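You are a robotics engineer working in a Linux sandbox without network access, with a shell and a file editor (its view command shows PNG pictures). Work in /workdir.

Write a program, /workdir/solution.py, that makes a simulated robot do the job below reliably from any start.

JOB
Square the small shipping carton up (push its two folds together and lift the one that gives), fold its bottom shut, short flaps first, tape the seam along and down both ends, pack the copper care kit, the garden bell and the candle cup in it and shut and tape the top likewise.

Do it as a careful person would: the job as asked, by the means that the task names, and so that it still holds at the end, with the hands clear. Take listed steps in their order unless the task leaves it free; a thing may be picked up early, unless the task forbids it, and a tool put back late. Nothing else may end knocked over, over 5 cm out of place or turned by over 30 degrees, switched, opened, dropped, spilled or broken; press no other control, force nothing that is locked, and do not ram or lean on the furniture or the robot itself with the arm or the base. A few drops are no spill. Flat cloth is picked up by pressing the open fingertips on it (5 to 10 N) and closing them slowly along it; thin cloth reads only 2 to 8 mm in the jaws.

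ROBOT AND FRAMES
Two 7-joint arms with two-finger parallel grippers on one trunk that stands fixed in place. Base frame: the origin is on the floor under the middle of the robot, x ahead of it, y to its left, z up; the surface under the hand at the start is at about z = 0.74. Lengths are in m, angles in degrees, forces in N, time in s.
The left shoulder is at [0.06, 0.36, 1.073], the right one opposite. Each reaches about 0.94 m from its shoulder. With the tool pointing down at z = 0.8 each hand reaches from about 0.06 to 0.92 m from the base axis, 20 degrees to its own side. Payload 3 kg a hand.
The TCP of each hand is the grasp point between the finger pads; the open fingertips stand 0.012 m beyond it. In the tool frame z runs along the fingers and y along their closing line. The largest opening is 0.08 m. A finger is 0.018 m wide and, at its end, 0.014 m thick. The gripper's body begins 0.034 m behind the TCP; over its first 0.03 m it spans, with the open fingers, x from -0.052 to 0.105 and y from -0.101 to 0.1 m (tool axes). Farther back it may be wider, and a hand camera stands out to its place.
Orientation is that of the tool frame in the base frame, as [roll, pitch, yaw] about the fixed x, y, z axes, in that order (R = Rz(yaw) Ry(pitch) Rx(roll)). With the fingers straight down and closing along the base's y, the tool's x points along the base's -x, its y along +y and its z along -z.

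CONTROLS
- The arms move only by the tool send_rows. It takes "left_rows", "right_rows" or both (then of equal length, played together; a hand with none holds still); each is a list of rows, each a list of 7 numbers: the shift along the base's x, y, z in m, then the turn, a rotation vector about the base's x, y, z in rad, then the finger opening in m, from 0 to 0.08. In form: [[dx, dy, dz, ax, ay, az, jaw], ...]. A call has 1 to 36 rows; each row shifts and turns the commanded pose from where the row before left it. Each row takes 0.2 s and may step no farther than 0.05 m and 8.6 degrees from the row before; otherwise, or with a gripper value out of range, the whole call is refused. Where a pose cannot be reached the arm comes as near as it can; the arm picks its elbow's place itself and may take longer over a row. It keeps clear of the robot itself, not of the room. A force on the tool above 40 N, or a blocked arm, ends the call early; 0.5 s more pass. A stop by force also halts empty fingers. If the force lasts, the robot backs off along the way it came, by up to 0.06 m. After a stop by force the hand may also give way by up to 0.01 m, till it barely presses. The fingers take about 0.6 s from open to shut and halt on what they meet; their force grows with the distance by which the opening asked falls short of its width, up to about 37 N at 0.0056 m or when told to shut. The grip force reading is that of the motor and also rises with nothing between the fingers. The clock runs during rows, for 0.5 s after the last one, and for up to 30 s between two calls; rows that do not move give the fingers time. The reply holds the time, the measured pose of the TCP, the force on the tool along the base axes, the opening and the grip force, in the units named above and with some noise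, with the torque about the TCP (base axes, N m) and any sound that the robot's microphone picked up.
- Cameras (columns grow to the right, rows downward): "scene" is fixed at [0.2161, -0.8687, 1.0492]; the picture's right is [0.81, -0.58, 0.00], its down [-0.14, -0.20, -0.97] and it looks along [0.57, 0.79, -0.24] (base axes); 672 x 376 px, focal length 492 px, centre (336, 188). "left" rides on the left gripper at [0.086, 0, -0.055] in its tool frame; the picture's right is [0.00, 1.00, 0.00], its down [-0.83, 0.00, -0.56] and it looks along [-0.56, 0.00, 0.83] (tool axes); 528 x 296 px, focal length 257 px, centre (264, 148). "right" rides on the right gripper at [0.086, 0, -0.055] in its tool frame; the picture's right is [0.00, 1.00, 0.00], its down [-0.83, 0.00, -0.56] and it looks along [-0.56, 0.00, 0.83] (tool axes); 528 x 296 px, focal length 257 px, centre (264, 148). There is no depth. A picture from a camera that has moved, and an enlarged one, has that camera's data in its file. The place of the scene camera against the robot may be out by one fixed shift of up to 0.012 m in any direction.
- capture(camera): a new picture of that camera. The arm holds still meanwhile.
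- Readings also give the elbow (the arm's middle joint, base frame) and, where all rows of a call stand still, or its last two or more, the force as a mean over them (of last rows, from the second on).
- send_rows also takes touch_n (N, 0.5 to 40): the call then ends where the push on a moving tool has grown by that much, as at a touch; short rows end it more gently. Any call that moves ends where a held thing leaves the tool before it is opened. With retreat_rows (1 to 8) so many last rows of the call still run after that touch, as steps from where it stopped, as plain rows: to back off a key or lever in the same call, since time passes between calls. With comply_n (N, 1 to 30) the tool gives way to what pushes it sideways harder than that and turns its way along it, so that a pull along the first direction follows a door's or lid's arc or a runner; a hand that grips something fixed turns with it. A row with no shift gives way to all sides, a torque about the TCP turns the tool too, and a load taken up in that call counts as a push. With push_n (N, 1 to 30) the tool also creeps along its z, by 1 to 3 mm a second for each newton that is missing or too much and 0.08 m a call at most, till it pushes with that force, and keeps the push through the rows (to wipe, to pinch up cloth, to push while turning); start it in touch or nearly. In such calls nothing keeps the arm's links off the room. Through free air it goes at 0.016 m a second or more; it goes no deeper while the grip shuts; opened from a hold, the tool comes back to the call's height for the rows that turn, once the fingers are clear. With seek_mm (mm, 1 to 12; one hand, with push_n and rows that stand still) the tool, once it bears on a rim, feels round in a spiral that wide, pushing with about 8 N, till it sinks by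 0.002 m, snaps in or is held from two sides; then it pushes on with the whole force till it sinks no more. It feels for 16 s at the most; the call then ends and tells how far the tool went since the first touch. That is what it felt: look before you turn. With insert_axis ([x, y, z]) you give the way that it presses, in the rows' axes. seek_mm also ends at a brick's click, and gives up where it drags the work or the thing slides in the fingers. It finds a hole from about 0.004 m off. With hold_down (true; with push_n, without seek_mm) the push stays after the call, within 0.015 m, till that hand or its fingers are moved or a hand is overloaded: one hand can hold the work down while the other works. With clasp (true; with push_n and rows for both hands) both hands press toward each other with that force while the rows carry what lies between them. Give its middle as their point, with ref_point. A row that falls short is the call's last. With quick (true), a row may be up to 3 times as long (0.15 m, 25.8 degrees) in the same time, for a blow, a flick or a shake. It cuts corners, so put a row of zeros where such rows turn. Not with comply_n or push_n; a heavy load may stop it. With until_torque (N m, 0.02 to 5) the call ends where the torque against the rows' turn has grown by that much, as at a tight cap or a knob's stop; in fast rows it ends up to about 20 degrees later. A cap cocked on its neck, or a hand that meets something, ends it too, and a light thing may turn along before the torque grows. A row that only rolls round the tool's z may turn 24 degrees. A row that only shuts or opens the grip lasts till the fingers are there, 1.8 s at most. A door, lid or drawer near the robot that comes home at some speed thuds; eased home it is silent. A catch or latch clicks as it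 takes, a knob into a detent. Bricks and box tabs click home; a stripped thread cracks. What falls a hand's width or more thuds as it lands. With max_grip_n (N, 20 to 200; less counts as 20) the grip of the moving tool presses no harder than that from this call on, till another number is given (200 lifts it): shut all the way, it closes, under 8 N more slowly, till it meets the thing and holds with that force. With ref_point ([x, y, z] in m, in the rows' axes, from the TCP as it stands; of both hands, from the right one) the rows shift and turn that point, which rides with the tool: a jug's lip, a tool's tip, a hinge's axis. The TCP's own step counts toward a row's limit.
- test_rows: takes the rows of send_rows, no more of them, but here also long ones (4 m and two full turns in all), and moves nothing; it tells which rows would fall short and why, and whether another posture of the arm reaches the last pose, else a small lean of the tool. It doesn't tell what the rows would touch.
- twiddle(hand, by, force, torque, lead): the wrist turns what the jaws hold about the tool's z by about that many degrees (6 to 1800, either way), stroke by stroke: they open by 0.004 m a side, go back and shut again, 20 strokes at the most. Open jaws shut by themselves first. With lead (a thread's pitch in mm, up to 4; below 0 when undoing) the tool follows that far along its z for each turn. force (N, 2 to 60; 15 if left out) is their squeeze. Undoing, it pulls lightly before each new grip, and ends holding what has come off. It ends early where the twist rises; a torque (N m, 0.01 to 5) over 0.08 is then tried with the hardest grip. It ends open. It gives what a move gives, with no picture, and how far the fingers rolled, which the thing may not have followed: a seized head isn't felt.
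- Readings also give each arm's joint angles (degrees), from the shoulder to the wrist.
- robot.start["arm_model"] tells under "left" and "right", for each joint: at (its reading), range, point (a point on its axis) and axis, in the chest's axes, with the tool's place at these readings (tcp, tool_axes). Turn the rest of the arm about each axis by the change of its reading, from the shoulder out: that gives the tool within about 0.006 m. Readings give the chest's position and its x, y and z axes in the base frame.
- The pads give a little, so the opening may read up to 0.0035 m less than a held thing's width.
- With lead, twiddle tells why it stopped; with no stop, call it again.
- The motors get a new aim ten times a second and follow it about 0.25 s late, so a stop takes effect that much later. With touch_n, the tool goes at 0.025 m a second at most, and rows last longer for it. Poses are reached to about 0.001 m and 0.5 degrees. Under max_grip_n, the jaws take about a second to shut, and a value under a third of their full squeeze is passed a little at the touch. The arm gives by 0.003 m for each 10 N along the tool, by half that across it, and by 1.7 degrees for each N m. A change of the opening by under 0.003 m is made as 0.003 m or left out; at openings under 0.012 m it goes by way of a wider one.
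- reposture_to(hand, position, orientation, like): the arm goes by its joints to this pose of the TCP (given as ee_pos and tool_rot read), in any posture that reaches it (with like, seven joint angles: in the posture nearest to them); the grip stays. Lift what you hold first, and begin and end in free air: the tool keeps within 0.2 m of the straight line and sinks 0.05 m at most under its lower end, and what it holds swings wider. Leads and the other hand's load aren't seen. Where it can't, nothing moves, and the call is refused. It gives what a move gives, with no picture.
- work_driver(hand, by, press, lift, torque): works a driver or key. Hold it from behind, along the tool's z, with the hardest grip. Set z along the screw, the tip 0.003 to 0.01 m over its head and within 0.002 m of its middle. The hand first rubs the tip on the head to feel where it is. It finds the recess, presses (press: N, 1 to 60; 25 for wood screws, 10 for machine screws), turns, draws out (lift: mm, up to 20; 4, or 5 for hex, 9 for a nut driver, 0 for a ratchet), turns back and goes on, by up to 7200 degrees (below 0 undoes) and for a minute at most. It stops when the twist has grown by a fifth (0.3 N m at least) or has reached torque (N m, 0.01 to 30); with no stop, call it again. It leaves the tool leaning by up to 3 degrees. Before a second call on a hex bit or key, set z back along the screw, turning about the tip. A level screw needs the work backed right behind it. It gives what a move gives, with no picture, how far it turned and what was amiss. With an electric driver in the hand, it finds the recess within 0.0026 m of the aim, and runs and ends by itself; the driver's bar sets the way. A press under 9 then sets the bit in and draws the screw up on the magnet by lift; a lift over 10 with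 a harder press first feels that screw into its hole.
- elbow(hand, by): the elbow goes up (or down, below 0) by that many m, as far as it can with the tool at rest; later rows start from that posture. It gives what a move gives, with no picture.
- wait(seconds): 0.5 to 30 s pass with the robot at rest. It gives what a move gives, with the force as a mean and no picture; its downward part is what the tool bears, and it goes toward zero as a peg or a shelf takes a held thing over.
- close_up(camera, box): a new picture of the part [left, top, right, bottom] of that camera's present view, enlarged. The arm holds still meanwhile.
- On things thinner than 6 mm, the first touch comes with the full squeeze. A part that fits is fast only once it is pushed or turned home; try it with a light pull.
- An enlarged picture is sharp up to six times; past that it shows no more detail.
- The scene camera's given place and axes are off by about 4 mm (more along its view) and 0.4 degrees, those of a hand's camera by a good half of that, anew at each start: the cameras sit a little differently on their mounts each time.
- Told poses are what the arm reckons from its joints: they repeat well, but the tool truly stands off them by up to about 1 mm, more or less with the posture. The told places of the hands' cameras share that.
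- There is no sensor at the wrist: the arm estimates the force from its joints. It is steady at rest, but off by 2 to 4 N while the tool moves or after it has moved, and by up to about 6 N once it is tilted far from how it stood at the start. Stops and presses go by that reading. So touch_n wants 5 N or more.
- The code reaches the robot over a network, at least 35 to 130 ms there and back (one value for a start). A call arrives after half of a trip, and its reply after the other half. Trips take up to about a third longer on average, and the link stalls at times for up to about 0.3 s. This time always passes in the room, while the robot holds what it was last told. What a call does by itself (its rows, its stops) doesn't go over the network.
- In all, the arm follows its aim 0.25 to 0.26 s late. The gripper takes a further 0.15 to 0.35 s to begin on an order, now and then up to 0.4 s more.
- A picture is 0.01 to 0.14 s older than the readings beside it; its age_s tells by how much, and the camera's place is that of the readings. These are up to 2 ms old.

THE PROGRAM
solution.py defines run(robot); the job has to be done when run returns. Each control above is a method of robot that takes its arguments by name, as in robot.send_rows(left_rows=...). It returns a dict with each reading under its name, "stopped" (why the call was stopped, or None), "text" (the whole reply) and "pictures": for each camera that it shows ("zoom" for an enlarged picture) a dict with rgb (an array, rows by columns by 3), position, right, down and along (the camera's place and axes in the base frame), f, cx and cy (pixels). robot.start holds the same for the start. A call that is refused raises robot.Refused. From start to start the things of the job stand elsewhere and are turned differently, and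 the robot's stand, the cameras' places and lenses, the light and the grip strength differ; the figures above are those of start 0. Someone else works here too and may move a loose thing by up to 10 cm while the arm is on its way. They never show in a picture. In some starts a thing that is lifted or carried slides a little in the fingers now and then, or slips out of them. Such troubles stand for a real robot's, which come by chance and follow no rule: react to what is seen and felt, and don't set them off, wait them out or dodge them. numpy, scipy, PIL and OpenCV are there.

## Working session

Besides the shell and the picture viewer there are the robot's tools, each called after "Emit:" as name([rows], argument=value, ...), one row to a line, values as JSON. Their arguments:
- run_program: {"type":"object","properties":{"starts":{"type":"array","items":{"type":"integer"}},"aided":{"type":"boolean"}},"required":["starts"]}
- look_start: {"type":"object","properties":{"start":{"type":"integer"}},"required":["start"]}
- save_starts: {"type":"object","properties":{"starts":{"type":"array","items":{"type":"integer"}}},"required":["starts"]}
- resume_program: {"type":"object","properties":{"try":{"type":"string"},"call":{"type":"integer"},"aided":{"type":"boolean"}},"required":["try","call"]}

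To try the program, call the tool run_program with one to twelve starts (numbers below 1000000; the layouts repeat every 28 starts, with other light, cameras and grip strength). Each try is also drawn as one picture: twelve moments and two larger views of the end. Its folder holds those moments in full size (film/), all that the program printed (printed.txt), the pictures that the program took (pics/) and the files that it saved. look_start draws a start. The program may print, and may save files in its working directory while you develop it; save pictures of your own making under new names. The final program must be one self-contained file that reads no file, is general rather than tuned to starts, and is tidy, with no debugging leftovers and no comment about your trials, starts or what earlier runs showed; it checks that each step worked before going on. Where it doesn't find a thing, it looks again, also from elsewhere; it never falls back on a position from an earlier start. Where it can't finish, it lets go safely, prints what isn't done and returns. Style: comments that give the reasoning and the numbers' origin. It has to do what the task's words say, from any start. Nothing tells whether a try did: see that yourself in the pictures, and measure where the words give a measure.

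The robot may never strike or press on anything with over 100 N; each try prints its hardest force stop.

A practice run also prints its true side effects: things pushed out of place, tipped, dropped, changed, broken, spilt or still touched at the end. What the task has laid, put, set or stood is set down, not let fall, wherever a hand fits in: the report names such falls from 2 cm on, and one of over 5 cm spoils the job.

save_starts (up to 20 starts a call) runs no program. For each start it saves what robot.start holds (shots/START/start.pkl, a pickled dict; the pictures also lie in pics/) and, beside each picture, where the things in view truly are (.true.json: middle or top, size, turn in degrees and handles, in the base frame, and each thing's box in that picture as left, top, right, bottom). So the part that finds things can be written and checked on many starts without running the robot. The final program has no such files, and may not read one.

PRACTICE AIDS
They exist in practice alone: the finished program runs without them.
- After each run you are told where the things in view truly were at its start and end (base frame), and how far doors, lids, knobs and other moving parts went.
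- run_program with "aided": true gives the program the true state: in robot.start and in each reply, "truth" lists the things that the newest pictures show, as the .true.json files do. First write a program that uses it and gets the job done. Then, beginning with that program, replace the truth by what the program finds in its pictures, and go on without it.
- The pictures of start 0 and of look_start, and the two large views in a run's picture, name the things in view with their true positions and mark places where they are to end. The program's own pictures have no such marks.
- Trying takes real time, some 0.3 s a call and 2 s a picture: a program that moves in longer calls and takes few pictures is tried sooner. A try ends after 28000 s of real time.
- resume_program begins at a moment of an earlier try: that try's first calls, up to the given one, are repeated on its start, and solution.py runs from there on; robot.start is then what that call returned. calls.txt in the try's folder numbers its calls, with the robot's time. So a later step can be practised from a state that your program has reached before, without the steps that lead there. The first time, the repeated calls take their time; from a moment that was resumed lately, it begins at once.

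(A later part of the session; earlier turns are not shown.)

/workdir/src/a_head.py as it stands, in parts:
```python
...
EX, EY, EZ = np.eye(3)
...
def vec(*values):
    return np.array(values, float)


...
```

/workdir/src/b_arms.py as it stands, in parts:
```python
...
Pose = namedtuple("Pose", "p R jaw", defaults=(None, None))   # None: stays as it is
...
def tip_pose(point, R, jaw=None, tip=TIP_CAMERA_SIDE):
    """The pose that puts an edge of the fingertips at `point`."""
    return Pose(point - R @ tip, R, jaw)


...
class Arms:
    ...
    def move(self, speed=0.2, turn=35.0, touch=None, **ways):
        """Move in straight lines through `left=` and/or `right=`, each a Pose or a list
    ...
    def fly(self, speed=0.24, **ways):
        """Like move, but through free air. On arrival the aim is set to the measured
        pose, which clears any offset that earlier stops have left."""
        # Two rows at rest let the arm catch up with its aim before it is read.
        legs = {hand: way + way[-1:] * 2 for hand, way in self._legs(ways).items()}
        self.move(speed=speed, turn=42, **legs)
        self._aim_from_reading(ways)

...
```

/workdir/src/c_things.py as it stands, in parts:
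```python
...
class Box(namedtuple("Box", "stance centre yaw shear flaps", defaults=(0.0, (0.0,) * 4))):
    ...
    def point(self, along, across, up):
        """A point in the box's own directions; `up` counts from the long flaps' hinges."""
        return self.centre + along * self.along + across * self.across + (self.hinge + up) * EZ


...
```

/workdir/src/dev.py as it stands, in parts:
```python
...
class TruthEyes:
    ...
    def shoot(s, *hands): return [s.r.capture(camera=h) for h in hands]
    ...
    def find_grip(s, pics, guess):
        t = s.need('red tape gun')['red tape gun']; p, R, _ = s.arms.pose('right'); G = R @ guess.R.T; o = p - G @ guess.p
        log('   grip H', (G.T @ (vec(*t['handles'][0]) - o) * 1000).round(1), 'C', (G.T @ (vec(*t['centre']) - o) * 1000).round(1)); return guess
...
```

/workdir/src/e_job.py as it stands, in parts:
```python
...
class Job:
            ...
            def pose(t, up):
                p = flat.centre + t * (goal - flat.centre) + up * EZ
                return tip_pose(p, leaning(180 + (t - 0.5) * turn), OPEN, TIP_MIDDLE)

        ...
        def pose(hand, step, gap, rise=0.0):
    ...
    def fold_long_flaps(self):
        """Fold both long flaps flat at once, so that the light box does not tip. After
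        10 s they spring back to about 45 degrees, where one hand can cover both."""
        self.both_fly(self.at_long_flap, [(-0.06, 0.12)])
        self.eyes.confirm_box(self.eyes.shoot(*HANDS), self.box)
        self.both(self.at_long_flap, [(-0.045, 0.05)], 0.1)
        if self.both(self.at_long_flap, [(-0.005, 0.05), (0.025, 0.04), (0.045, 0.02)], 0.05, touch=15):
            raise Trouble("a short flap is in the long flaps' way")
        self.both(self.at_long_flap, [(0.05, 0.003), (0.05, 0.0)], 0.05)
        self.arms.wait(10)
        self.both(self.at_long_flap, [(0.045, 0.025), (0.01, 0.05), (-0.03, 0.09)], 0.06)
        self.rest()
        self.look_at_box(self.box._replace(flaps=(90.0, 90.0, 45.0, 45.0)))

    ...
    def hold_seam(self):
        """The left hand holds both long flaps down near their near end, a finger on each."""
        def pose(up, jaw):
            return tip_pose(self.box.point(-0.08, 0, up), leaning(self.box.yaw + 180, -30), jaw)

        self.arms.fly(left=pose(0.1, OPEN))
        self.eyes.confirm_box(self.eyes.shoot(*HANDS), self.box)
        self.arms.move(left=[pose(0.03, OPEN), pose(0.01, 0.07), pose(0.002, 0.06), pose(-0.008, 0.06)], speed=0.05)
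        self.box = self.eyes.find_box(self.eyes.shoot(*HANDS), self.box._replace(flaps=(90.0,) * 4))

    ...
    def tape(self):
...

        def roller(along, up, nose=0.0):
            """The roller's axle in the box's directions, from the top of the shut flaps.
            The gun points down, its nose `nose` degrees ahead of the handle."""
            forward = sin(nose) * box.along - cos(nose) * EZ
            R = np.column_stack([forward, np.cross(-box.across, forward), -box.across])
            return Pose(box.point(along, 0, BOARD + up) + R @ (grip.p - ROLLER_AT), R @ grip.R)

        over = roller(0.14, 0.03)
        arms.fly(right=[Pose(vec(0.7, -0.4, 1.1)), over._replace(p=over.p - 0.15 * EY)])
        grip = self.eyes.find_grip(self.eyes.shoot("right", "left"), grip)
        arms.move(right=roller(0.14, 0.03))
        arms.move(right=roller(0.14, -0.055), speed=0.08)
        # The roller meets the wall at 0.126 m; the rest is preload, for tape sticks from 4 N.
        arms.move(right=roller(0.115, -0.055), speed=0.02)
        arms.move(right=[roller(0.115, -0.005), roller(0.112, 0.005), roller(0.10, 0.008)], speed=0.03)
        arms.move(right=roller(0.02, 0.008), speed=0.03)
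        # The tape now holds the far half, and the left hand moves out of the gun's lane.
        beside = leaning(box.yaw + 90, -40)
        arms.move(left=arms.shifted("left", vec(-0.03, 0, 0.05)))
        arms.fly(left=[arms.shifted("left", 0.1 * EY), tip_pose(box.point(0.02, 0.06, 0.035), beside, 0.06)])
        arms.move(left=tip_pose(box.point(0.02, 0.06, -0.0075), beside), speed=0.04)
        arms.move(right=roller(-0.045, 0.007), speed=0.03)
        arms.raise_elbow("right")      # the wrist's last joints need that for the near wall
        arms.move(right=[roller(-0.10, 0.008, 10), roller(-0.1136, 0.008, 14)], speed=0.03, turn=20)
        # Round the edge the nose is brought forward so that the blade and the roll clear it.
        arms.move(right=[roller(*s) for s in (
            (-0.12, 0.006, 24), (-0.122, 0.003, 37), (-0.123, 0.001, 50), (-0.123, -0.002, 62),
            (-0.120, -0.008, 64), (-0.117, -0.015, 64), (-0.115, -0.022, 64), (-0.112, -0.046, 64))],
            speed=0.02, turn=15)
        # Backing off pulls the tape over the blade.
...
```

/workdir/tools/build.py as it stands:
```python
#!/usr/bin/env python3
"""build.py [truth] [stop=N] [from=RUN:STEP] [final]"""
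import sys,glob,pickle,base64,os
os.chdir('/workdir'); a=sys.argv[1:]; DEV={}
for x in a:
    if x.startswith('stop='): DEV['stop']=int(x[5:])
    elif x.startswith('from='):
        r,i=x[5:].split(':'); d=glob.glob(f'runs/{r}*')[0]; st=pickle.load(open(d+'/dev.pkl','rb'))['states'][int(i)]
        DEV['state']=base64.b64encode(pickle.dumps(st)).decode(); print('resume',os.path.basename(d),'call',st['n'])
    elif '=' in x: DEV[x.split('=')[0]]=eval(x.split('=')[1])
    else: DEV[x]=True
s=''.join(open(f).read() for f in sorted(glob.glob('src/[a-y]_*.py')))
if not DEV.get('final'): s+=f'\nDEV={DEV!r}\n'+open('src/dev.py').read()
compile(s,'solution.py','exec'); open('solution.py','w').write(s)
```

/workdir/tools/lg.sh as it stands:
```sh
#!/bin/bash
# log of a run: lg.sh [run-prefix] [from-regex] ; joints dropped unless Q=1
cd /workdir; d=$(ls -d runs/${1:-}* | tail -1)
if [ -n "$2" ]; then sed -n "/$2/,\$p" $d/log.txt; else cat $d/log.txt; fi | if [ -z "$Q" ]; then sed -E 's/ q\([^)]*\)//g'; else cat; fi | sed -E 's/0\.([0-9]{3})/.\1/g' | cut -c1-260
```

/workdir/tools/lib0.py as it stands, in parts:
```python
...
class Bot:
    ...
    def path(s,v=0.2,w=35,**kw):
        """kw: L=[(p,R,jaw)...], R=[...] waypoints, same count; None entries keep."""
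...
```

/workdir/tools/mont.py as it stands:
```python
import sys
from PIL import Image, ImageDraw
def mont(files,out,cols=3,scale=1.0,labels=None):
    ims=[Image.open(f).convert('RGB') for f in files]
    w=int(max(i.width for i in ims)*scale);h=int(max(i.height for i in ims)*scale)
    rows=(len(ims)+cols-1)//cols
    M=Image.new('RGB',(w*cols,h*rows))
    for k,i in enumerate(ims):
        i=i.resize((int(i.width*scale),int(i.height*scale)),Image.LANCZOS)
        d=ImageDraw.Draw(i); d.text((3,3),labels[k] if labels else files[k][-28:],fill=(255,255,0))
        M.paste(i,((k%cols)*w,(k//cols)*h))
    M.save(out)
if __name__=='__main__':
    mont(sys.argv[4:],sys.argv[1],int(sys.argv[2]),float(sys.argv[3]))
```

```bash
cd /workdir; tools/lg.sh | grep -v "rest:"
```

```text
== 6 fold the bottom's short flaps (call 78)
79 [151] fold_short_flaps:701 L p(.664 .086 1.065) F(0 -0 1) g80 R p(.665 -.285 1.065) F(-0 1 -1) g80 
82 [152] fold_short_flaps:703 L p(.665 .085 .990) F(3 0 2) g80 R p(.664 -.284 .990) F(-1 -0 1) g80 
83 [156] fold_short_flaps:704 L p(.664 .029 .901) F(4 -3 6) g80 R p(.664 -.229 .901) F(-1 1 5) g80 
84 [156] fold_short_flaps:705 L p(.664 .036 .899) F(3 -4 1) g80 R p(.664 -.236 .899) F(1 4 0) g80 
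85 [162] fold_short_flaps:706 L p(.665 .037 .899) F(3 -3 1) g80 R p(.664 -.236 .899) F(0 3 0) g80 
86 [166] fold_short_flaps:707 L p(.665 .050 1.065) F(1 -2 1) g80 R p(.664 -.250 1.065) F(1 0 0) g80 
   box inverted (.6760 -.0995) yaw 91.0 shear 1.1 flaps (94 96 0 0) tilt 90
== 7 turn the seam toward the robot (call 91)
92 [173] swivel:677 R p(.752 -.098 1.049) F(0 -0 0) g50 
95 [175] swivel:679 R p(.753 -.099 .989) F(0 -1 1) g50 
96 [176] swivel:680 R p(.753 -.098 .989) F(-0 -1 1) g3 
97 [182] swivel:682 R p(.680 -.183 .988) F(2 -0 3) g3 
98 [183] swivel:683 R p(.680 -.183 .988) F(0 0 0) g40 
99 [184] swivel:684 R p(.680 -.183 1.048) F(2 1 0) g40 
   box inverted (.6815 -.0980) yaw 0.0 shear 2.6 flaps (94 96 0 -1) tilt 90
== 8 fold the bottom's long flaps (call 103)
104 [190] fold_long_flaps:747 L p(.681 .039 1.061) F(3 -2 0) g60 R p(.681 -.235 1.061) F(2 1 -0) g60 
107 [192] fold_long_flaps:749 L p(.681 .023 .992) F(1 -1 2) g60 R p(.682 -.220 .991) F(2 -0 1) g60 
108 [196] fold_long_flaps:750 L p(.683 -.063 .963) F(1 6 4) g60 R p(.682 -.134 .964) F(2 -6 5) g60 
109 [198] fold_long_flaps:752 L p(.682 -.069 .944) F(2 3 8) g60 R p(.682 -.127 .944) F(3 -4 7) g60 
110 [208] fold_long_flaps:753 L p(.682 -.069 .944) F(2 2 7) g60 R p(.682 -.127 .944) F(2 -3 6) g60 
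111 [211] fold_long_flaps:754 L p(.681 .009 1.031) F(2 -2 0) g60 R p(.681 -.205 1.031) F(2 0 1) g60 
   box inverted (.6820 -.0985) yaw 0.0 shear 2.6 flaps (94 96 53 53) tilt 90
== 9 tape the bottom (call 114)
115 [217] hold_seam:764 L p(.604 -.099 1.041) F(3 -1 3) g80 
118 [220] hold_seam:766 L p(.603 -.100 .943) F(3 -1 16) g58 
   box inverted (.6825 -.0995) yaw 0.0 shear 2.6 flaps (94 96 90 90) tilt 90
121 [223] take_gun:772 R p(.740 -.710 1.000) F(0 0 1) g80 
123 [227] take_gun:775 R p(.727 -.648 .864) F(1 -1 1) g50 
125 [229] take_gun:778 R p(.728 -.650 .774) F(0 -0 1) g50 
126 [230] take_gun:779 R p(.727 -.650 .766) F(-2 1 5) g50 
127 [231] take_gun:780 R p(.728 -.650 .766) F(-0 -1 4) g22 
129 [234] take_gun:783 R p(.727 -.650 .883) F(1 -0 -4) g22 
130 [239] tape:809 R p(.841 -.257 1.152) F(2 1 -3) g22 right hand out of reach, approached as far as the arm can: row 21 (row 21: the arm is stretched; short by .004 m and 1.0 degrees)
Traceback (most recent call last):
  File "solution.py", line 994, in run
    step()
    ~~~~^^
  File "solution.py", line 838, in seal
    self.tape()
    ~~~~~~~~~^^
  File "solution.py", line 809, in tape
    arms.fly(right=[Pose(vec(0.7, -0.4, 1.1)), over._replace(p=over.p - 0.15 * EY)])
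    ~~~~~~~~^^^^^^^^^^^^^^^^^^^^^^^^^^^^^^^^^^^^^^^^^^^^^^^^^^^^^^^^^^^^^^^^^^^^^^^^
  File "solution.py", line 220, in fly
    self.move(speed=speed, turn=42, **legs)
    ~~~~~~~~~^^^^^^^^^^^^^^^^^^^^^^^^^^^^^^
  File "solution.py", line 193, in move
    raise Trouble(reason)
<run_path>.Trouble: a pose was out of reach
```

```bash
cd /workdir && cat ex/e20.py; grep -v '<' runs/033*/printed.txt | cut -c1-170 | tail -12; grep -E '^\[' runs/048*/printed.txt | grep -E ' R ' | tail -22 | cut -c1-175 | sed -E 's/T=\([^)]*\) //'
```

```text
def run(robot):
    b=Bot(robot); cstate(b,'0',only='bottom')
    C,s=boxpose(b); l=np.cross(EZ,s); print(C,s)
    b.go('L',b.cmd['L'][0]-EZ*0.012,v=0.03); b.show('hold','L'); cstate(b,'hold',only='bottom')
    g=grip(); pick2(b,g)
    zt=C[2]+0.0555+0.0036
    def gp(x,z,th=0): return gtool(gunG(s,th),A(C[0],C[1],zt+z)+s*x,g)
    b.path(R=[(A(0.7,-0.4,1.15),)])
    p,R=gp(0.15,0.08); b.path(R=[(p-l*0.15,R),(p,)],w=30); b.show('over','R',True)
    b.path(R=[gp(0.14,-0.055)],v=0.08); b.show('by','R',True); gunrep(b,g,'by')
    for x in (0.128,0.124,0.120,0.116):
        b.path(R=[gp(x,-0.055)],v=0.02); b.show(x); cstate(b,x,only='bottom')
[174] over R p=(0.7918 -0.3231 1.1805) e=(0.0 0.0 0.0) eR=0.0 F=(-0.1 0.7 -2.0) T=(-0.29 0.16 -0.32) g=0.022 q=(-20 58 52 26 -9 105 -127)
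[178] by R p=(0.8535 -0.1155 1.0722) e=(1.1 0.2 0.3) eR=0.6 F=(1.4 1.3 -2.8) T=(-0.07 0.23 -0.22) g=0.022 q=(-14 68 52 43 17 70 -88)
 gun by H [ 0.2 -0.2 -3.4] C [93.4 17.1 -1.6] -77.0 89 gap 0.022 24.6
[179] 0.128 L p=(0.6024 -0.1238 0.9431) e=(0.0 -1.5 7.1) eR=0.3 F=(-0.5 3.4 23.2) T=(0.00 0.49 0.03) g=0.0596
[179] 0.128 R p=(0.8417 -0.1156 1.0730) e=(1.3 0.2 1.1) eR=0.6 F=(1.1 1.5 -2.8) T=(-0.27 -0.01 -0.38) g=0.022
[180] 0.124 L p=(0.6024 -0.1238 0.9431) e=(0.0 -1.5 7.1) eR=0.3 F=(-0.2 3.4 23.0) T=(0.02 0.50 0.04) g=0.0596
[180] 0.124 R p=(0.8378 -0.1155 1.0718) e=(1.4 0.3 -0.1) eR=0.8 F=(3.6 2.1 -1.7) T=(-0.30 -0.35 -0.11) g=0.022
[181] 0.12 L p=(0.6024 -0.1238 0.9431) e=(0.0 -1.5 7.1) eR=0.2 F=(0.0 3.5 22.8) T=(0.00 0.49 0.05) g=0.0596
[181] 0.12 R p=(0.8350 -0.1161 1.0725) e=(2.6 -0.3 0.6) eR=1.2 F=(6.2 2.9 -1.2) T=(-0.22 -0.65 -0.18) g=0.022
   NOTE heard: rip
[182] 0.116 L p=(0.6024 -0.1238 0.9431) e=(0.0 -1.5 7.1) eR=0.2 F=(-0.2 3.5 22.6) T=(0.00 0.49 0.00) g=0.0596
[182] 0.116 R p=(0.8314 -0.1162 1.0725) e=(3.0 -0.4 0.6) eR=1.5 F=(6.9 1.3 -2.8) T=(0.03 -0.81 -0.35) g=0.0221
[478] pre R p=(0.6755 -0.5264 0.8644) e=(-1.0 5.0 0.4) eR=1.1 F=(1.0 0.7 -0.8) g=0.0502 q=(-71 46 51 118 -59 17 -170)
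[481] at R p=(0.6751 -0.5272 0.7650) e=(-1.4 4.2 1.0) eR=1.0 F=(-0.1 -1.1 4.4) g=0.0502
[483] shut R p=(0.6752 -0.5268 0.7645) e=(-1.3 4.6 0.5) eR=1.0 F=(0.4 0.7 3.2) g=0.022
[493] over R p=(0.8581 -0.0869 1.0825) e=(-0.8 4.8 -0.8) eR=1.2 F=(2.7 2.0 -4.2) g=0.022 q=(-10 72 60 36 8 70 -83)
[495] by R p=(0.8588 -0.0876 0.9979) e=(-0.1 4.1 -0.4) eR=1.1 F=(1.9 1.2 -2.1) g=0.022 q=(-13 76 59 43 8 64 -89)
[497] wall R p=(0.8362 -0.0879 0.9979) e=(1.3 3.8 -0.4) eR=1.9 F=(5.8 0.6 -3.1) g=0.0221
[500] (0.116, -0.005) R p=(0.8355 -0.0877 1.0481) e=(0.6 4.0 -0.2) eR=1.7 F=(5.2 2.1 -3.3) g=0.0221 q=(-22 69 64 60 8 58 -87)
[501] (0.112, 0.005) R p=(0.8321 -0.0876 1.0592) e=(1.2 4.1 0.9) eR=1.9 F=(5.6 2.1 -4.0) g=0.0221 q=(-23 67 64 61 8 57 -87)
[502] (0.1, 0.008) R p=(0.8202 -0.0879 1.0619) e=(1.3 3.8 0.6) eR=2.1 F=(7.0 3.0 -2.5) g=0.0225 q=(-26 65 65 67 9 55 -87)
[505] (0.02, 0.008) R p=(0.7405 -0.0879 1.0618) e=(1.6 3.8 0.5) eR=2.5 F=(8.7 2.0 -3.3) g=0.0254 q=(-41 57 72 95 14 42 -90)
[519] elbow R p=(0.6768 -0.0886 1.0614) e=(2.9 3.1 1.1) eR=3.0 F=(11.2 2.2 -1.9) g=0.0284 q=(-6 20 20 106 70 60 -120)
[527] (-0.12, 0.006, 24) R p=(0.5164 -0.0881 1.0589) e=(0.4 3.6 3.4) eR=3.2 F=(4.4 1.9 6.0) g=0.0407 q=(-4 -8 23 142 96 54 -158)
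[530] (-0.122, 0.003, 37) R p=(0.4714 -0.0877 1.0369) e=(-0.5 4.0 0.7) eR=1.2 F=(2.7 2.8 0.7) g=0.0232 q=(-2 -14 24 151 108 54 -176)
[533] (-0.123, 0.001, 50) R p=(0.4335 -0.0882 1.0091) e=(-0.1 3.5 0.3) eR=1.3 F=(3.0 2.6 0.8) g=0.0229 q=(-1 -16 25 159 122 58 -199)
[536] (-0.123, -0.002, 62) R p=(0.4043 -0.0879 0.9762) e=(-0.6 3.8 0.7) eR=1.6 F=(3.8 2.5 1.0) g=0.0227 q=(-37 -28 67 167 139 77 -210)
[537] (-0.12, -0.008, 64) R p=(0.4034 -0.0875 0.9661) e=(-0.4 4.2 2.2) eR=2.5 F=(4.0 3.2 6.6) g=0.0229 q=(-45 -33 77 168 145 84 -210)
[538] (-0.117, -0.015, 64) R p=(0.4068 -0.0874 0.9599) e=(-0.0 4.3 3.0) eR=2.6 F=(3.2 2.9 8.2) g=0.0234 q=(-48 -34 81 168 146 85 -210)
[539] (-0.115, -0.022, 64) R p=(0.4092 -0.0869 0.9532) e=(0.4 4.8 3.3) eR=2.7 F=(4.3 3.2 10.2) g=0.0241 q=(-52 -35 84 167 147 87 -210)
[540] (-0.114, -0.03, 64) R p=(0.4099 -0.0869 0.9453) e=(0.1 4.8 3.4) eR=2.8 F=(3.2 3.2 11.6) g=0.025 q=(-55 -36 88 167 148 89 -210)
[542] (-0.113, -0.038, 64) R p=(0.4108 -0.0875 0.9371) e=(-0.0 4.2 3.2) eR=2.7 F=(2.6 3.0 12.8) g=0.0259 q=(-58 -37 92 167 149 90 -210)
[543] (-0.112, -0.046, 64) R p=(0.4110 -0.0869 0.9292) e=(-0.8 4.8 3.3) eR=2.8 F=(1.6 2.0 12.3) g=0.0268 q=(-60 -39 95 166 151 92 -210)
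[547] cut R p=(0.4781 -0.0883 1.1214) e=(-1.5 3.4 -1.1) eR=1.3 F=(1.2 2.4 -3.9) g=0.022 q=(-48 -42 57 146 104 86 -138)
```

```bash
cd /workdir && python3 - <<'E'
s=open('src/e_job.py').read()
a=s.index("        over = roller(0.14, 0.03)"); b=s.index("        # The roller meets the wall")
s=s[:a]+'''        # Over the far wall the arm would be stretched too far, so the gun comes from the side.
        beside = roller(0.136, -0.055)
        arms.fly(right=[Pose(vec(0.68, -0.42, 1.08)), Pose(vec(0.74, -0.33, 1.1), beside.R),
                        Pose(beside.p - 0.14 * EY)])
        grip = self.eyes.find_grip(self.eyes.shoot("right", "left"), grip)
        arms.move(right=roller(0.136, -0.055), speed=0.1)
'''+s[b:]
open('src/e_job.py','w').write(s)
E
tools/build.py truth from=053:9
```

```text
resume 053_start13 call 114
```

Emit:
resume_program(try="053_start13", call=114, aided=true)

```text
start 13: the program ran to its end; ended at 220 s after 4 calls; force stops 1, the hardest at 40 N; side effects: ship carton back bottom is still touched; ship carton front bottom is still touched; picture: runs/054_start13/film.png
truly, at the start (base frame, m): small shipping carton middle [0.686, -0.186, 0.742], turned -65.0 degrees; copper care kit middle [0.888, 0.166, 0.756], turned 173.0 degrees; small shipping carton inside top [0.64, -0.206, 0.818], turned -65.0 degrees; garden bell middle [0.72, 0.054, 0.765], turned 139.0 degrees; candle cup middle [0.665, 0.185, 0.759], turned -45.0 degrees; small shipping carton back bottom flap middle [0.663, -0.361, 0.751], turned to 0.0 degrees (shut 90.0, open 0.0); small shipping carton front bottom flap middle [0.6, -0.225, 0.742], turned to 0.0 degrees (shut 90.0, open 0.0); small shipping carton left bottom flap middle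 [0.589, -0.191, 0.748], turned to 0.0 degrees (shut 90.0, open 0.0); small shipping carton right bottom flap middle [0.681, -0.391, 0.744], turned to -0.0 degrees (shut 90.0, open 0.0); small shipping carton back wall middle [0.748, -0.322, 0.751], turned to 178.0 degrees (shut 90.0, open 0.0); small shipping carton left wall middle [0.671, -0.154, 0.748], turned to 2.0 degrees (shut 90.0, open 0.0); small shipping carton right wall middle [0.763, -0.354, 0.744], turned to 2.0 degrees (shut 90.0, open 0.0); small shipping carton back top flap middle [0.833, -0.283, 0.751], turned to 0.0 degrees (shut 90.0, open 0.0); small shipping carton front top flap middle [0.771, -0.146, 0.742], turned to 0.0 degrees (shut 90.0, open 0.0); small shipping carton left top flap middle [0.753, -0.116, 0.748], turned to 0.0 degrees (shut 90.0, open 0.0)
truly, at the end (base frame, m): small shipping carton middle [0.685, -0.022, 0.871], turned -180.0 degrees; copper care kit middle [0.6, 0.277, 0.756], turned 90.0 degrees; small shipping carton inside top [0.686, -0.099, 0.921], turned -180.0 degrees; garden bell middle [0.766, 0.197, 0.765], turned 139.0 degrees; candle cup middle [0.665, 0.185, 0.759], turned -45.0 degrees; small shipping carton right bottom flap middle [0.608, -0.101, 0.919], turned to 95.8 degrees (shut 90.0, open 0.0); small shipping carton right wall middle [0.57, -0.1, 0.871], turned to 87.4 degrees (shut 90.0, open 0.0); small shipping carton back bottom flap middle [0.679, -0.138, 0.932], turned to 82.4 degrees (shut 90.0, open 0.0); small shipping carton front bottom flap middle [0.685, -0.06, 0.932], turned to 83.3 degrees (shut 90.0, open 0.0); small shipping carton back wall middle [0.679, -0.176, 0.871], turned to 92.6 degrees (shut 90.0, open 0.0); small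 shipping carton left bottom flap middle [0.756, -0.097, 0.921], turned to 93.5 degrees (shut 90.0, open 0.0); small shipping carton right top flap middle [0.57, -0.099, 0.782], turned to -0.0 degrees (shut 90.0, open 0.0); small shipping carton back top flap middle [0.679, -0.175, 0.778], turned to 0.9 degrees (shut 90.0, open 0.0); small shipping carton left wall middle [0.794, -0.099, 0.871], turned to 87.4 degrees (shut 90.0, open 0.0); small shipping carton left top flap middle [0.794, -0.099, 0.782], turned to -0.0 degrees (shut 90.0, open 0.0)
truly, parts that move: small shipping carton back bottom flap turns from 90 (shut) to 0 (open) degrees: 0 at the start, -5 to 90 on the way, 82.4 at the end; small shipping carton front bottom flap turns from 90 (shut) to 0 (open) degrees: 0 at the start, 0 to 89.7 on the way, 83.3 at the end; small shipping carton left bottom flap turns from 90 (shut) to 0 (open) degrees: 0 at the start, 0 to 157.4 on the way, 93.5 at the end; small shipping carton right bottom flap turns from 90 (shut) to 0 (open) degrees: -0 at the start, -0 to 161.6 on the way, 95.8 at the end; small shipping carton back wall turns from 90 (shut) to 0 (open) degrees: 178 at the start, 90.6 to 178 on the way, 92.6 at the end; small shipping carton left wall turns from 90 (shut) to 0 (open) degrees: 2 at the start, 2 to 89.4 on the way, 87.4 at the end; small shipping carton right wall turns from 90 (shut) to 0 (open) degrees: 2 at the start, 2 to 89.4 on the way, 87.4 at the end; small shipping carton back top flap turns from 90 (shut) to 0 (open) degrees: 0 at the start, -0.6 to 1.5 on the way, 0.9 at the end
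FAILED 9 tape the bottom call 118 Trouble('stopped in row 11 (left hand): the force on the tool passed its limit at 40 N (the readings are from after the stop); the commanded pose is n
```

```bash
cd /workdir; Q=1 tools/lg.sh 054 "tape:" | grep -v "rest:" | head -120
```

```text
(no output)
```

```bash
cd /workdir && python3 - <<'E'
s=open('src/e_job.py').read()
s=s.replace('''pose(0.01, 0.07), pose(0.002, 0.06), pose(-0.008, 0.06)], speed=0.05)
''','''pose(0.012, 0.07)], speed=0.05)
        self.arms.move(left=[pose(0.003, 0.06), pose(-0.008, 0.06)], speed=0.012)
''')
s=s.replace('''        arms.move(left=tip_pose(box.point(0.02, 0.06, -0.0075), beside), speed=0.04)
''','''        arms.move(left=tip_pose(box.point(0.02, 0.06, 0.008), beside), speed=0.05)
        arms.move(left=tip_pose(box.point(0.02, 0.06, -0.0075), beside), speed=0.012)
''')
s=s.replace("[(0.05, 0.003), (0.05, 0.0)], 0.05)","[(0.05, 0.003), (0.05, 0.0)], 0.025)")
open('src/e_job.py','w').write(s)
E
tools/build.py truth from=053:9
```

```text
resume 053_start13 call 114
```

Emit:
resume_program(try="053_start13", call=114, aided=true)

```text
start 13: the program ran to its end; ended at 471 s after 143 calls; force stops 1, the hardest at 46 N; side effects: ship carton left top is still touched; ship carton right top is still touched; picture: runs/055_start13/film.png
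truly, at the start (base frame, m): small shipping carton middle [0.686, -0.186, 0.742], turned -65.0 degrees; copper care kit middle [0.888, 0.166, 0.756], turned 173.0 degrees; small shipping carton inside top [0.64, -0.206, 0.818], turned -65.0 degrees; garden bell middle [0.72, 0.054, 0.765], turned 139.0 degrees; candle cup middle [0.665, 0.185, 0.759], turned -45.0 degrees; small shipping carton back bottom flap middle [0.663, -0.361, 0.751], turned to 0.0 degrees (shut 90.0, open 0.0); small shipping carton front bottom flap middle [0.6, -0.225, 0.742], turned to 0.0 degrees (shut 90.0, open 0.0); small shipping carton left bottom flap middle [0.589, -0.191, 0.748], turned to 0.0 degrees (shut 90.0, open 0.0); small shipping carton right bottom flap middle [0.681, -0.391, 0.744], turned to -0.0 degrees (shut 90.0, open 0.0); small shipping carton back wall middle [0.748, -0.322, 0.751], turned to 178.0 degrees (shut 90.0, open 0.0); small shipping carton left wall middle [0.671, -0.154, 0.748], turned to 2.0 degrees (shut 90.0, open 0.0); small shipping carton right wall middle [0.763, -0.354, 0.744], turned to 2.0 degrees (shut 90.0, open 0.0); small shipping carton back top flap middle [0.833, -0.283, 0.751], turned to 0.0 degrees (shut 90.0, open 0.0); small shipping carton front top flap middle [0.771, -0.146, 0.742], turned to 0.0 degrees (shut 90.0, open 0.0); small shipping carton left top flap middle [0.753, -0.116, 0.748], turned to 0.0 degrees (shut 90.0, open 0.0)
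truly, at the end (base frame, m): small shipping carton middle [0.608, -0.097, 0.797], turned 88.0 degrees; copper care kit middle [0.694, -0.098, 0.759], turned -2.0 degrees; garden bell middle [0.719, -0.098, 0.801], turned -118.0 degrees; candle cup middle [0.662, -0.096, 0.794], turned 58.0 degrees; small shipping carton right top flap middle [0.688, 0.014, 0.887], turned to 2.6 degrees (shut 90.0, open 0.0); small shipping carton left top flap middle [0.681, -0.207, 0.887], turned to 2.3 degrees (shut 90.0, open 0.0); small shipping carton right wall middle [0.688, 0.015, 0.797], turned to 87.4 degrees (shut 90.0, open 0.0); small shipping carton left wall middle [0.681, -0.208, 0.797], turned to 87.4 degrees (shut 90.0, open 0.0); small shipping carton front top flap middle [0.612, -0.097, 0.891], turned to 7.0 degrees (shut 90.0, open 0.0); small shipping carton back top flap middle [0.765, -0.096, 0.891], turned to -6.1 degrees (shut 90.0, open 0.0); small shipping carton right bottom flap middle [0.689, -0.023, 0.747], turned to 92.8 degrees (shut 90.0, open 0.0); small shipping carton left bottom flap middle [0.681, -0.17, 0.746], turned to 90.5 degrees (shut 90.0, open 0.0); small shipping carton back wall middle [0.761, -0.096, 0.797], turned to 92.6 degrees (shut 90.0, open 0.0); small shipping carton front bottom flap middle [0.646, -0.098, 0.742], turned to 90.0 degrees (shut 90.0, open 0.0); carton leaflet middle [1.054, -0.234, 0.873], turned -103.0 degrees; red tape gun middle [0.788, -0.65, 0.769], turned -17.0 degrees
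truly, parts that move: small shipping carton back bottom flap turns from 90 (shut) to 0 (open) degrees: 0 at the start, 0 to 90.4 on the way, 90 at the end; small shipping carton front bottom flap turns from 90 (shut) to 0 (open) degrees: 0 at the start, 0 to 90.4 on the way, 90 at the end; small shipping carton left bottom flap turns from 90 (shut) to 0 (open) degrees: 0 at the start, 0 to 93.5 on the way, 90.5 at the end; small shipping carton right bottom flap turns from 90 (shut) to 0 (open) degrees: -0 at the start, -0 to 95.8 on the way, 92.8 at the end; small shipping carton back wall turns from 90 (shut) to 0 (open) degrees: 178 at the start, 92.6 to 178 on the way, 92.6 at the end; small shipping carton left wall turns from 90 (shut) to 0 (open) degrees: 2 at the start, 2 to 87.4 on the way, 87.4 at the end; small shipping carton right wall turns from 90 (shut) to 0 (open) degrees: 2 at the start, 2 to 87.4 on the way, 87.4 at the end; small shipping carton back top flap turns from 90 (shut) to 0 (open) degrees: 0 at the start, -119.3 to 44.6 on the way, -6.1 at the end
FAILED 15 fold the top's short flaps call 257 Trouble('stopped in row 5 (left hand): the force on the tool passed its limit at 46 N (the readings are from after the stop); the commanded pose is no
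```

```bash
cd /workdir; Q=1 tools/lg.sh 055 "tape:" | grep -v "rest:" | head -22; tools/lg.sh 055 "== 10" | grep -v "rest:"
```

```text
131 [242] tape:811 R p(.850 -.234 1.072) F(3 0 -2) g22 q(-15 61 27 43 41 83 -98) 
   grip H [ 0.7 -0.2 -3.3] C [94.8 17.3 -0.1]
134 [244] tape:814 R p(.850 -.095 1.071) F(2 1 -1) g22 q(-4 63 29 41 40 73 -92) 
135 [246] tape:816 R p(.831 -.095 1.071) F(7 1 -3) g23 q(-8 54 30 57 43 67 -98) 
136 [249] tape:817 R p(.814 -.095 1.137) F(3 1 3) g22 q(-10 48 31 59 44 70 -93) heard: rip
137 [252] tape:818 R p(.734 -.094 1.136) F(4 2 4) g22 q(-18 30 35 88 53 64 -102) heard: rip, rip, rip
138 [254] tape:821 L p(.574 -.098 .983) F(4 -1 -2) g60 q(31 22 14 108 -47 36 78) 
139 [257] tape:822 L p(.703 -.038 .978) F(1 -1 1) g60 q(-19 55 60 90 -12 38 -63) 
140 [259] tape:823 L p(.702 -.038 .949) F(1 -0 2) g60 q(-18 56 58 91 -12 36 -64) 
141 [260] tape:824 L p(.702 -.039 .943) F(-0 1 20) g60 q(-18 57 58 91 -12 36 -64) 
142 [263] tape:825 R p(.670 -.095 1.136) F(4 1 9) g22 q(-23 17 38 104 61 63 -108) heard: rip, rip
143 [264] tape:826 R p(.670 -.095 1.136) F(4 1 9) g22 q(-23 17 38 104 61 63 -108) right hand out of reach, approached as far as the arm can: row 1
144 [269] tape:827 R p(.551 -.095 1.136) F(1 0 -2) g22 q(-25 -10 37 130 81 65 -130) heard: rip, rip, rip
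145 [276] tape:829 R p(.429 -.095 1.081) F(3 2 -2) g22 q(-14 -34 37 160 116 64 -178) 
146 [282] tape:829 R p(.406 -.094 .998) F(1 2 -1) g24 q(-25 -27 52 167 133 71 -208) 
147 [287] tape:834 R p(.474 -.095 1.195) F(4 1 -3) g23 q(-26 -33 35 141 89 75 -130) 
148 [288] tape:835 L p(.702 .011 .993) F(1 -1 -0) g60 q(-27 52 64 96 -11 40 -64) 
   grip H [ 2.6  1.7 -3. ] C [97.1 13.8  1. ]
152 [298] put_gun_back:790 R p(.727 -.649 .911) F(0 1 -4) g22 q(-30 33 7 106 2 16 -192) heard: snap
153 [300] put_gun_back:791 R p(.728 -.649 .776) F(0 -0 -3) g22 q(-30 50 7 100 -1 4 -191) 
154 [301] put_gun_back:792 R p(.728 -.650 .766) F(1 -0 -3) g22 q(-30 51 7 99 -1 4 -190) 
155 [303] put_gun_back:793 R p(.728 -.650 .768) F(1 0 3) g50 q(-30 51 7 99 -1 4 -190) 
== 10 turn the box over (call 160)
161 [314] turn_between_hands:632 L p(.681 .030 .899) F(1 -3 -0) g50 R p(.681 -.218 .899) F(3 -0 2) g50 
164 [315] turn_between_hands:634 L p(.681 .014 .840) F(0 -1 0) g50 R p(.681 -.203 .841) F(2 1 2) g50 
165 [317] turn_between_hands:635 L p(.682 -.001 .840) F(2 6 1) g50 R p(.682 -.189 .840) F(2 -6 2) g50 
166 [325] turn_between_hands:636 L p(.680 -.006 .922) F(-1 4 1) g50 R p(.680 -.192 .924) F(3 -6 2) g50 
167 [327] turn_between_hands:636 L p(.681 -.006 .876) F(0 5 3) g50 R p(.681 -.194 .876) F(3 -5 1) g50 
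168 [328] turn_between_hands:637 L p(.681 -.006 .844) F(-1 7 2) g50 R p(.682 -.194 .845) F(3 -7 3) g50 
169 [330] turn_between_hands:638 L p(.680 .008 .844) F(0 -3 3) g50 R p(.681 -.208 .845) F(2 1 1) g50 
170 [331] turn_between_hands:639 L p(.681 .054 1.044) F(1 -1 0) g50 R p(.680 -.253 1.044) F(2 2 0) g50 
   box upright (.6770 -.1000) yaw 0.0 shear -2.6 flaps (0 -0 1 1) tilt 90
== 11 spread the top's long flaps (call 173)
174 [339] spread_long_flaps:725 L p(.677 -.029 .998) F(2 -1 1) g60 R p(.677 -.172 .999) F(1 0 0) g60 
177 [340] spread_long_flaps:727 L p(.677 -.054 .923) F(1 -0 1) g60 R p(.677 -.146 .922) F(0 0 2) g60 
178 [343] spread_long_flaps:728 L p(.678 .020 .846) F(2 4 9) g60 R p(.677 -.221 .845) F(1 -2 8) g60 
179 [345] spread_long_flaps:729 L p(.676 -.008 .989) F(1 -1 1) g60 R p(.677 -.192 .988) F(1 0 1) g60 
   box upright (.6760 -.1000) yaw 0.0 shear -2.6 flaps (0 -0 -60 -60) tilt 90
== 12 pack the goods (call 182)
183 [351] look_at_goods:515 L p(.608 .119 1.197) F(3 -1 3) g80 
   good kit [0.6   .277 0.74 ] 90.0 0
   good bell [.766 .197 0.74 ] 0.0 0
   good cup [.665 .185 0.74 ] 0.0 0
185 [354] take:503 L p(.600 .306 .870) F(1 -2 0) g80 
   good kit [0.6   .277 0.74 ] 90.0 0
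187 [356] take:510 L p(.600 .305 .770) F(3 1 3) g80 
188 [358] take:511 L p(.600 .305 .770) F(2 1 2) g50 
189 [361] pack:852 L p(.600 .306 1.000) F(1 -1 1) g50 
190 [366] pack:855 L p(.677 -.130 1.000) F(2 -0 -0) g50 
193 [370] pack:857 L p(.675 -.129 .807) F(2 -1 1) g50 
194 [372] pack:858 L p(.675 -.129 .792) F(1 -1 2) g50 
195 [374] pack:859 L p(.676 -.129 .792) F(2 -1 2) g70 
196 [376] pack:860 L p(.676 -.129 1.000) F(1 -2 0) g70 
198 [380] look_at_goods:515 L p(.608 .121 1.197) F(1 -1 1) g80 
   good bell [.766 .197 0.74 ] 0.0 0
   good cup [.665 .185 0.74 ] 0.0 0
200 [383] take:503 L p(.766 .198 .863) F(2 -0 1) g80 
   good bell [.766 .197 0.74 ] 0.0 0
202 [385] take:510 L p(.766 .197 .764) F(2 0 3) g80 
203 [387] take:511 L p(.766 .197 .764) F(2 0 4) g42 
204 [390] pack:852 L p(.766 .197 1.000) F(0 -1 -0) g42 
205 [393] pack:855 L p(.676 -.134 1.000) F(2 -1 2) g42 
208 [397] pack:857 L p(.676 -.134 .816) F(-0 -1 2) g42 
209 [398] pack:858 L p(.676 -.134 .801) F(1 0 1) g42 
210 [400] pack:859 L p(.676 -.134 .802) F(3 -1 1) g70 
211 [402] pack:860 L p(.675 -.134 1.000) F(2 -2 2) g70 
213 [406] look_at_goods:515 L p(.609 .120 1.197) F(2 1 1) g80 
   good cup [.665 .185 0.74 ] 0.0 0
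215 [409] take:503 L p(.665 .186 .878) F(2 -2 -1) g80 
   good cup [.665 .185 0.74 ] 0.0 0
217 [411] take:510 L p(.665 .184 .779) F(2 -1 2) g80 
218 [413] take:511 L p(.665 .184 .779) F(1 -1 1) g48 
219 [416] pack:852 L p(.665 .184 1.001) F(2 -2 1) g48 
220 [418] pack:855 L p(.676 -.078 1.001) F(4 -2 2) g48 
223 [422] pack:857 L p(.676 -.078 .830) F(4 0 1) g48 
224 [423] pack:858 L p(.676 -.079 .815) F(2 -1 2) g48 
225 [425] pack:859 L p(.676 -.079 .815) F(2 -1 3) g70 
226 [427] pack:860 L p(.676 -.078 .999) F(2 -2 2) g70 
   box upright (.6760 -.1000) yaw 0.0 shear -2.6 flaps (0 -0 -60 -60) tilt 90
== 13 raise the top's long flaps (call 231)
232 [437] raise_long_flaps:735 L p(.676 .077 .988) F(2 -2 1) g60 R p(.676 -.277 .988) F(2 -1 0) g60 
235 [440] raise_long_flaps:737 L p(.676 .066 .873) F(-0 -1 1) g60 R p(.676 -.266 .872) F(2 1 1) g60 
236 [443] raise_long_flaps:738 L p(.676 -.051 .905) F(2 0 1) g60 R p(.675 -.148 .904) F(1 -1 2) g60 
237 [446] raise_long_flaps:740 L p(.676 .027 .998) F(0 -1 0) g60 R p(.676 -.227 .997) F(1 0 0) g60 
   box upright (.6745 -.1025) yaw 0.0 shear -2.6 flaps (0 -0 7 7) tilt 90
== 14 turn the short flaps toward the hands (call 240)
241 [452] swivel:677 R p(.675 -.171 .974) F(-0 -1 1) g50 
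244 [453] swivel:679 R p(.674 -.172 .914) F(-0 -1 0) g50 
245 [455] swivel:680 R p(.674 -.172 .914) F(0 -1 0) g3 
246 [459] swivel:682 R p(.763 -.100 .914) F(-1 -0 0) g3 
247 [461] swivel:683 R p(.763 -.100 .914) F(0 -0 -0) g40 
248 [462] swivel:684 R p(.764 -.100 .975) F(-0 -0 -1) g40 
   box upright (.6800 -.0995) yaw 90.0 shear -2.6 flaps (0 -0 7 -6) tilt 90
== 15 fold the top's short flaps (call 252)
253 [468] fold_short_flaps:701 L p(.668 .085 .991) F(3 -0 2) g80 R p(.668 -.285 .991) F(1 -1 1) g80 
256 [470] fold_short_flaps:703 L p(.669 .085 .917) F(2 0 1) g80 R p(.668 -.284 .916) F(0 -1 1) g80 
257 [471] fold_short_flaps:704 L p(.676 .065 .917) F(3 -1 5) g71 R p(.669 -.263 .917) F(0 -3 4) g79 stopped in row 5 (left hand): the force on the tool passed its limit at 46 N (the readings are from after the stop); the commanded pose is now the measured one
Traceback (most recent call last):
  File "solution.py", line 997, in run
    step()
    ~~~~^^
  File "solution.py", line 704, in fold_short_flaps
    self.both(pose, [(0, .055), (0.02, 0.04), (0.02, 0), (.019, -.036)], 0.06)
    ~~~~~~~~~^^^^^^^^^^^^^^^^^^^^^^^^^^^^^^^^^^^^^^^^^^^^^^^^^^^^^^^^^^^^^^^^^^^^
  File "solution.py", line 410, in both
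    return self.arms.move(speed=speed, turn=25, touch=touch, **ways)
           ~~~~~~~~~~~~~~^^^^^^^^^^^^^^^^^^^^^^^^^^^^^^^^^^^^^^^^^^^
  File "solution.py", line 193, in move
    raise Trouble(reason)
<run_path>.Trouble: stopped in row 5 (left hand): the force on the tool passed its limit at 46 N (the readings are from after the stop); the commanded pose is now the measured one
```

```bash
cd /workdir && ls runs/055*/pics | grep png | head -12 | tr '\n' ' '; python3 tools/mont.py v/a.png 3 1.0 runs/055*/pics/{159_left,160_right,172_left,173_right,251_left,252_right}.png
```

```text
141_right.png 143_left.png 144_right.png 147_left.png 148_right.png 150_right.png 153_right.png 157_right.png 161_right.png 162_left.png 183_right.png 192_left.png Traceback (most recent call last):
  File "/workdir/tools/mont.py", line 14, in <module>
    mont(sys.argv[4:],sys.argv[1],int(sys.argv[2]),float(sys.argv[3]))
    ~~~~^^^^^^^^^^^^^^^^^^^^^^^^^^^^^^^^^^^^^^^^^^^^^^^^^^^^^^^^^^^^^^
  File "/workdir/tools/mont.py", line 4, in mont
    ims=[Image.open(f).convert('RGB') for f in files]
         ~~~~~~~~~~^^^
    fp = builtins.open(filename, "rb")
FileNotFoundError: [Errno 2] No such file or directory: 'runs/055*/pics/159_left.png'
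```

View /workdir/v/a.png

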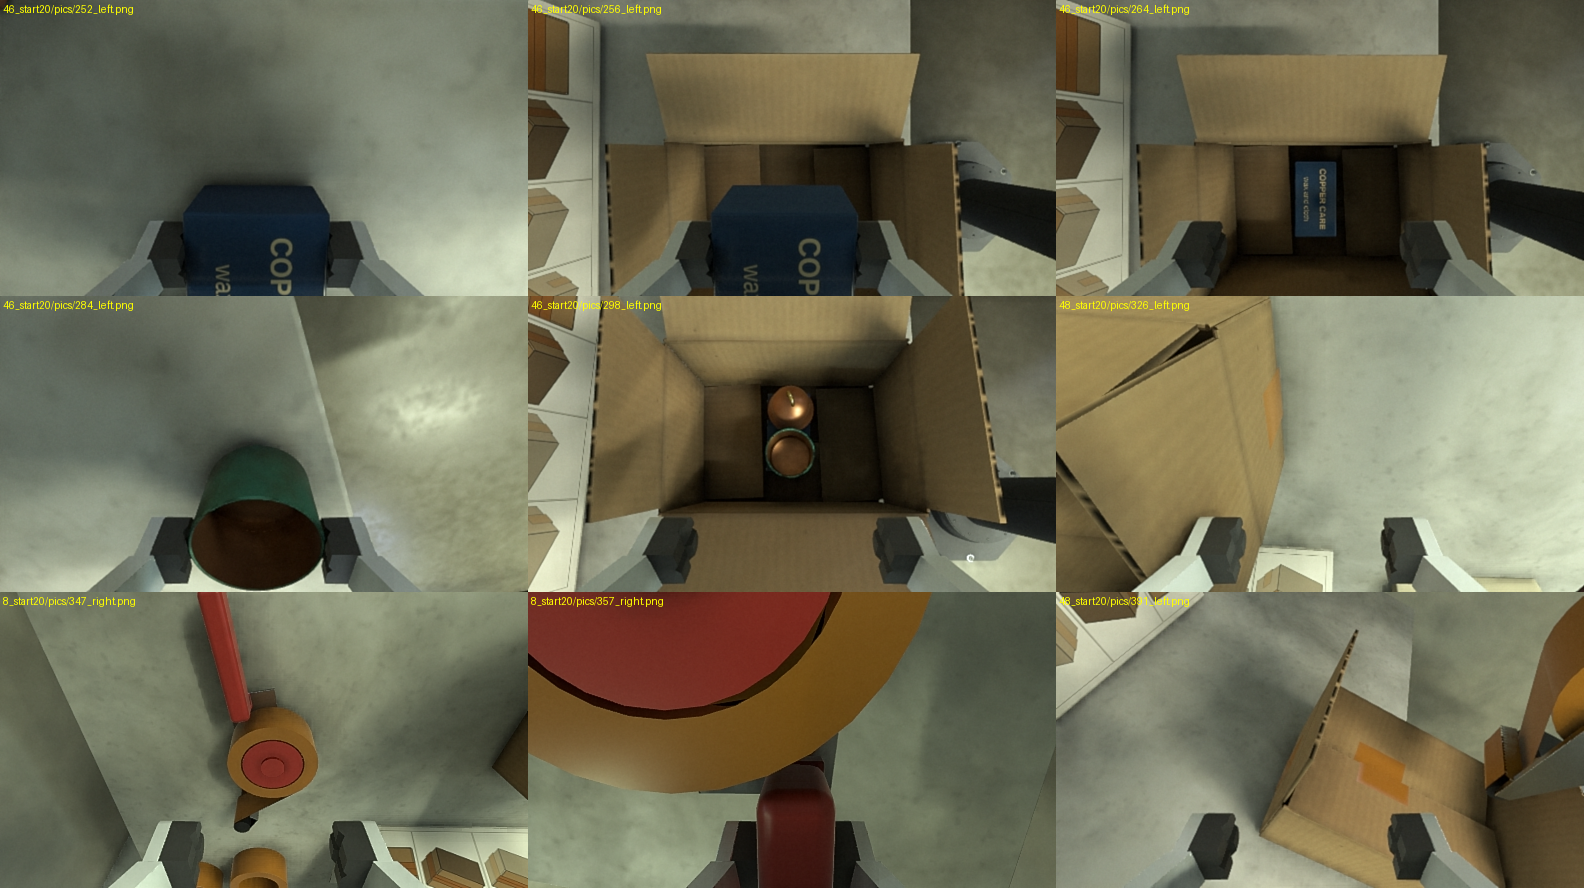

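```bash
cd /workdir && cat > tools/ds.py <<'E'
import glob,pickle,json,os,re,numpy as np
from PIL import Image
def shots(run):
    d=glob.glob(f'/workdir/runs/{run}*')[0] if not os.path.isdir(run) else run
    S=pickle.load(open(d+'/dev.pkl','rb'))['shots']
    F=sorted((f for f in glob.glob(d+'/pics/*.png') if not os.path.basename(f).startswith('000_')),key=lambda f:int(os.path.basename(f).split('_')[0]))
    F=F[len(F)-len(S):]
    for s,f in zip(S,F):
        assert s['cam'] in f or 'zoom' in f,(s['cam'],f); s['file']=f; s['run']=os.path.basename(d)
    return S
def load(s):
    m=json.load(open(s['file'][:-4]+'.json')); m['rgb']=np.array(Image.open(s['file']).convert('RGB')); return m
if __name__=='__main__':
    import sys; from mont import mont
    S=shots(sys.argv[1])
    if len(sys.argv)==2: print(' '.join(f"{s['n']}{s['cam'][0]}" for s in S))
    else:
        T=[s for n in sys.argv[4:] for s in S if s['n']==int(n)]
        mont([s['file'] for s in T],'/workdir/v/a.png',int(sys.argv[2]),float(sys.argv[3]),[f"{s['n']} {s['cam']} {s['who']}" for s in T])
E
python3 tools/ds.py 055; python3 tools/ds.py 055 3 1 159 160 172 173 251 252
```

```text
116l 117r 120l 121r 123r 125r 129r 132r 133l 151r 159l 160r 162l 163r 172l 173r 175l 176r 181l 182r 184l 186l 191l 192r 197l 199l 201l 206l 207r 212l 214l 216l 221l 222r 227l 230l 231r 233l 234r 239l 240r 242l 243r 251l 252r 254l 255r
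```

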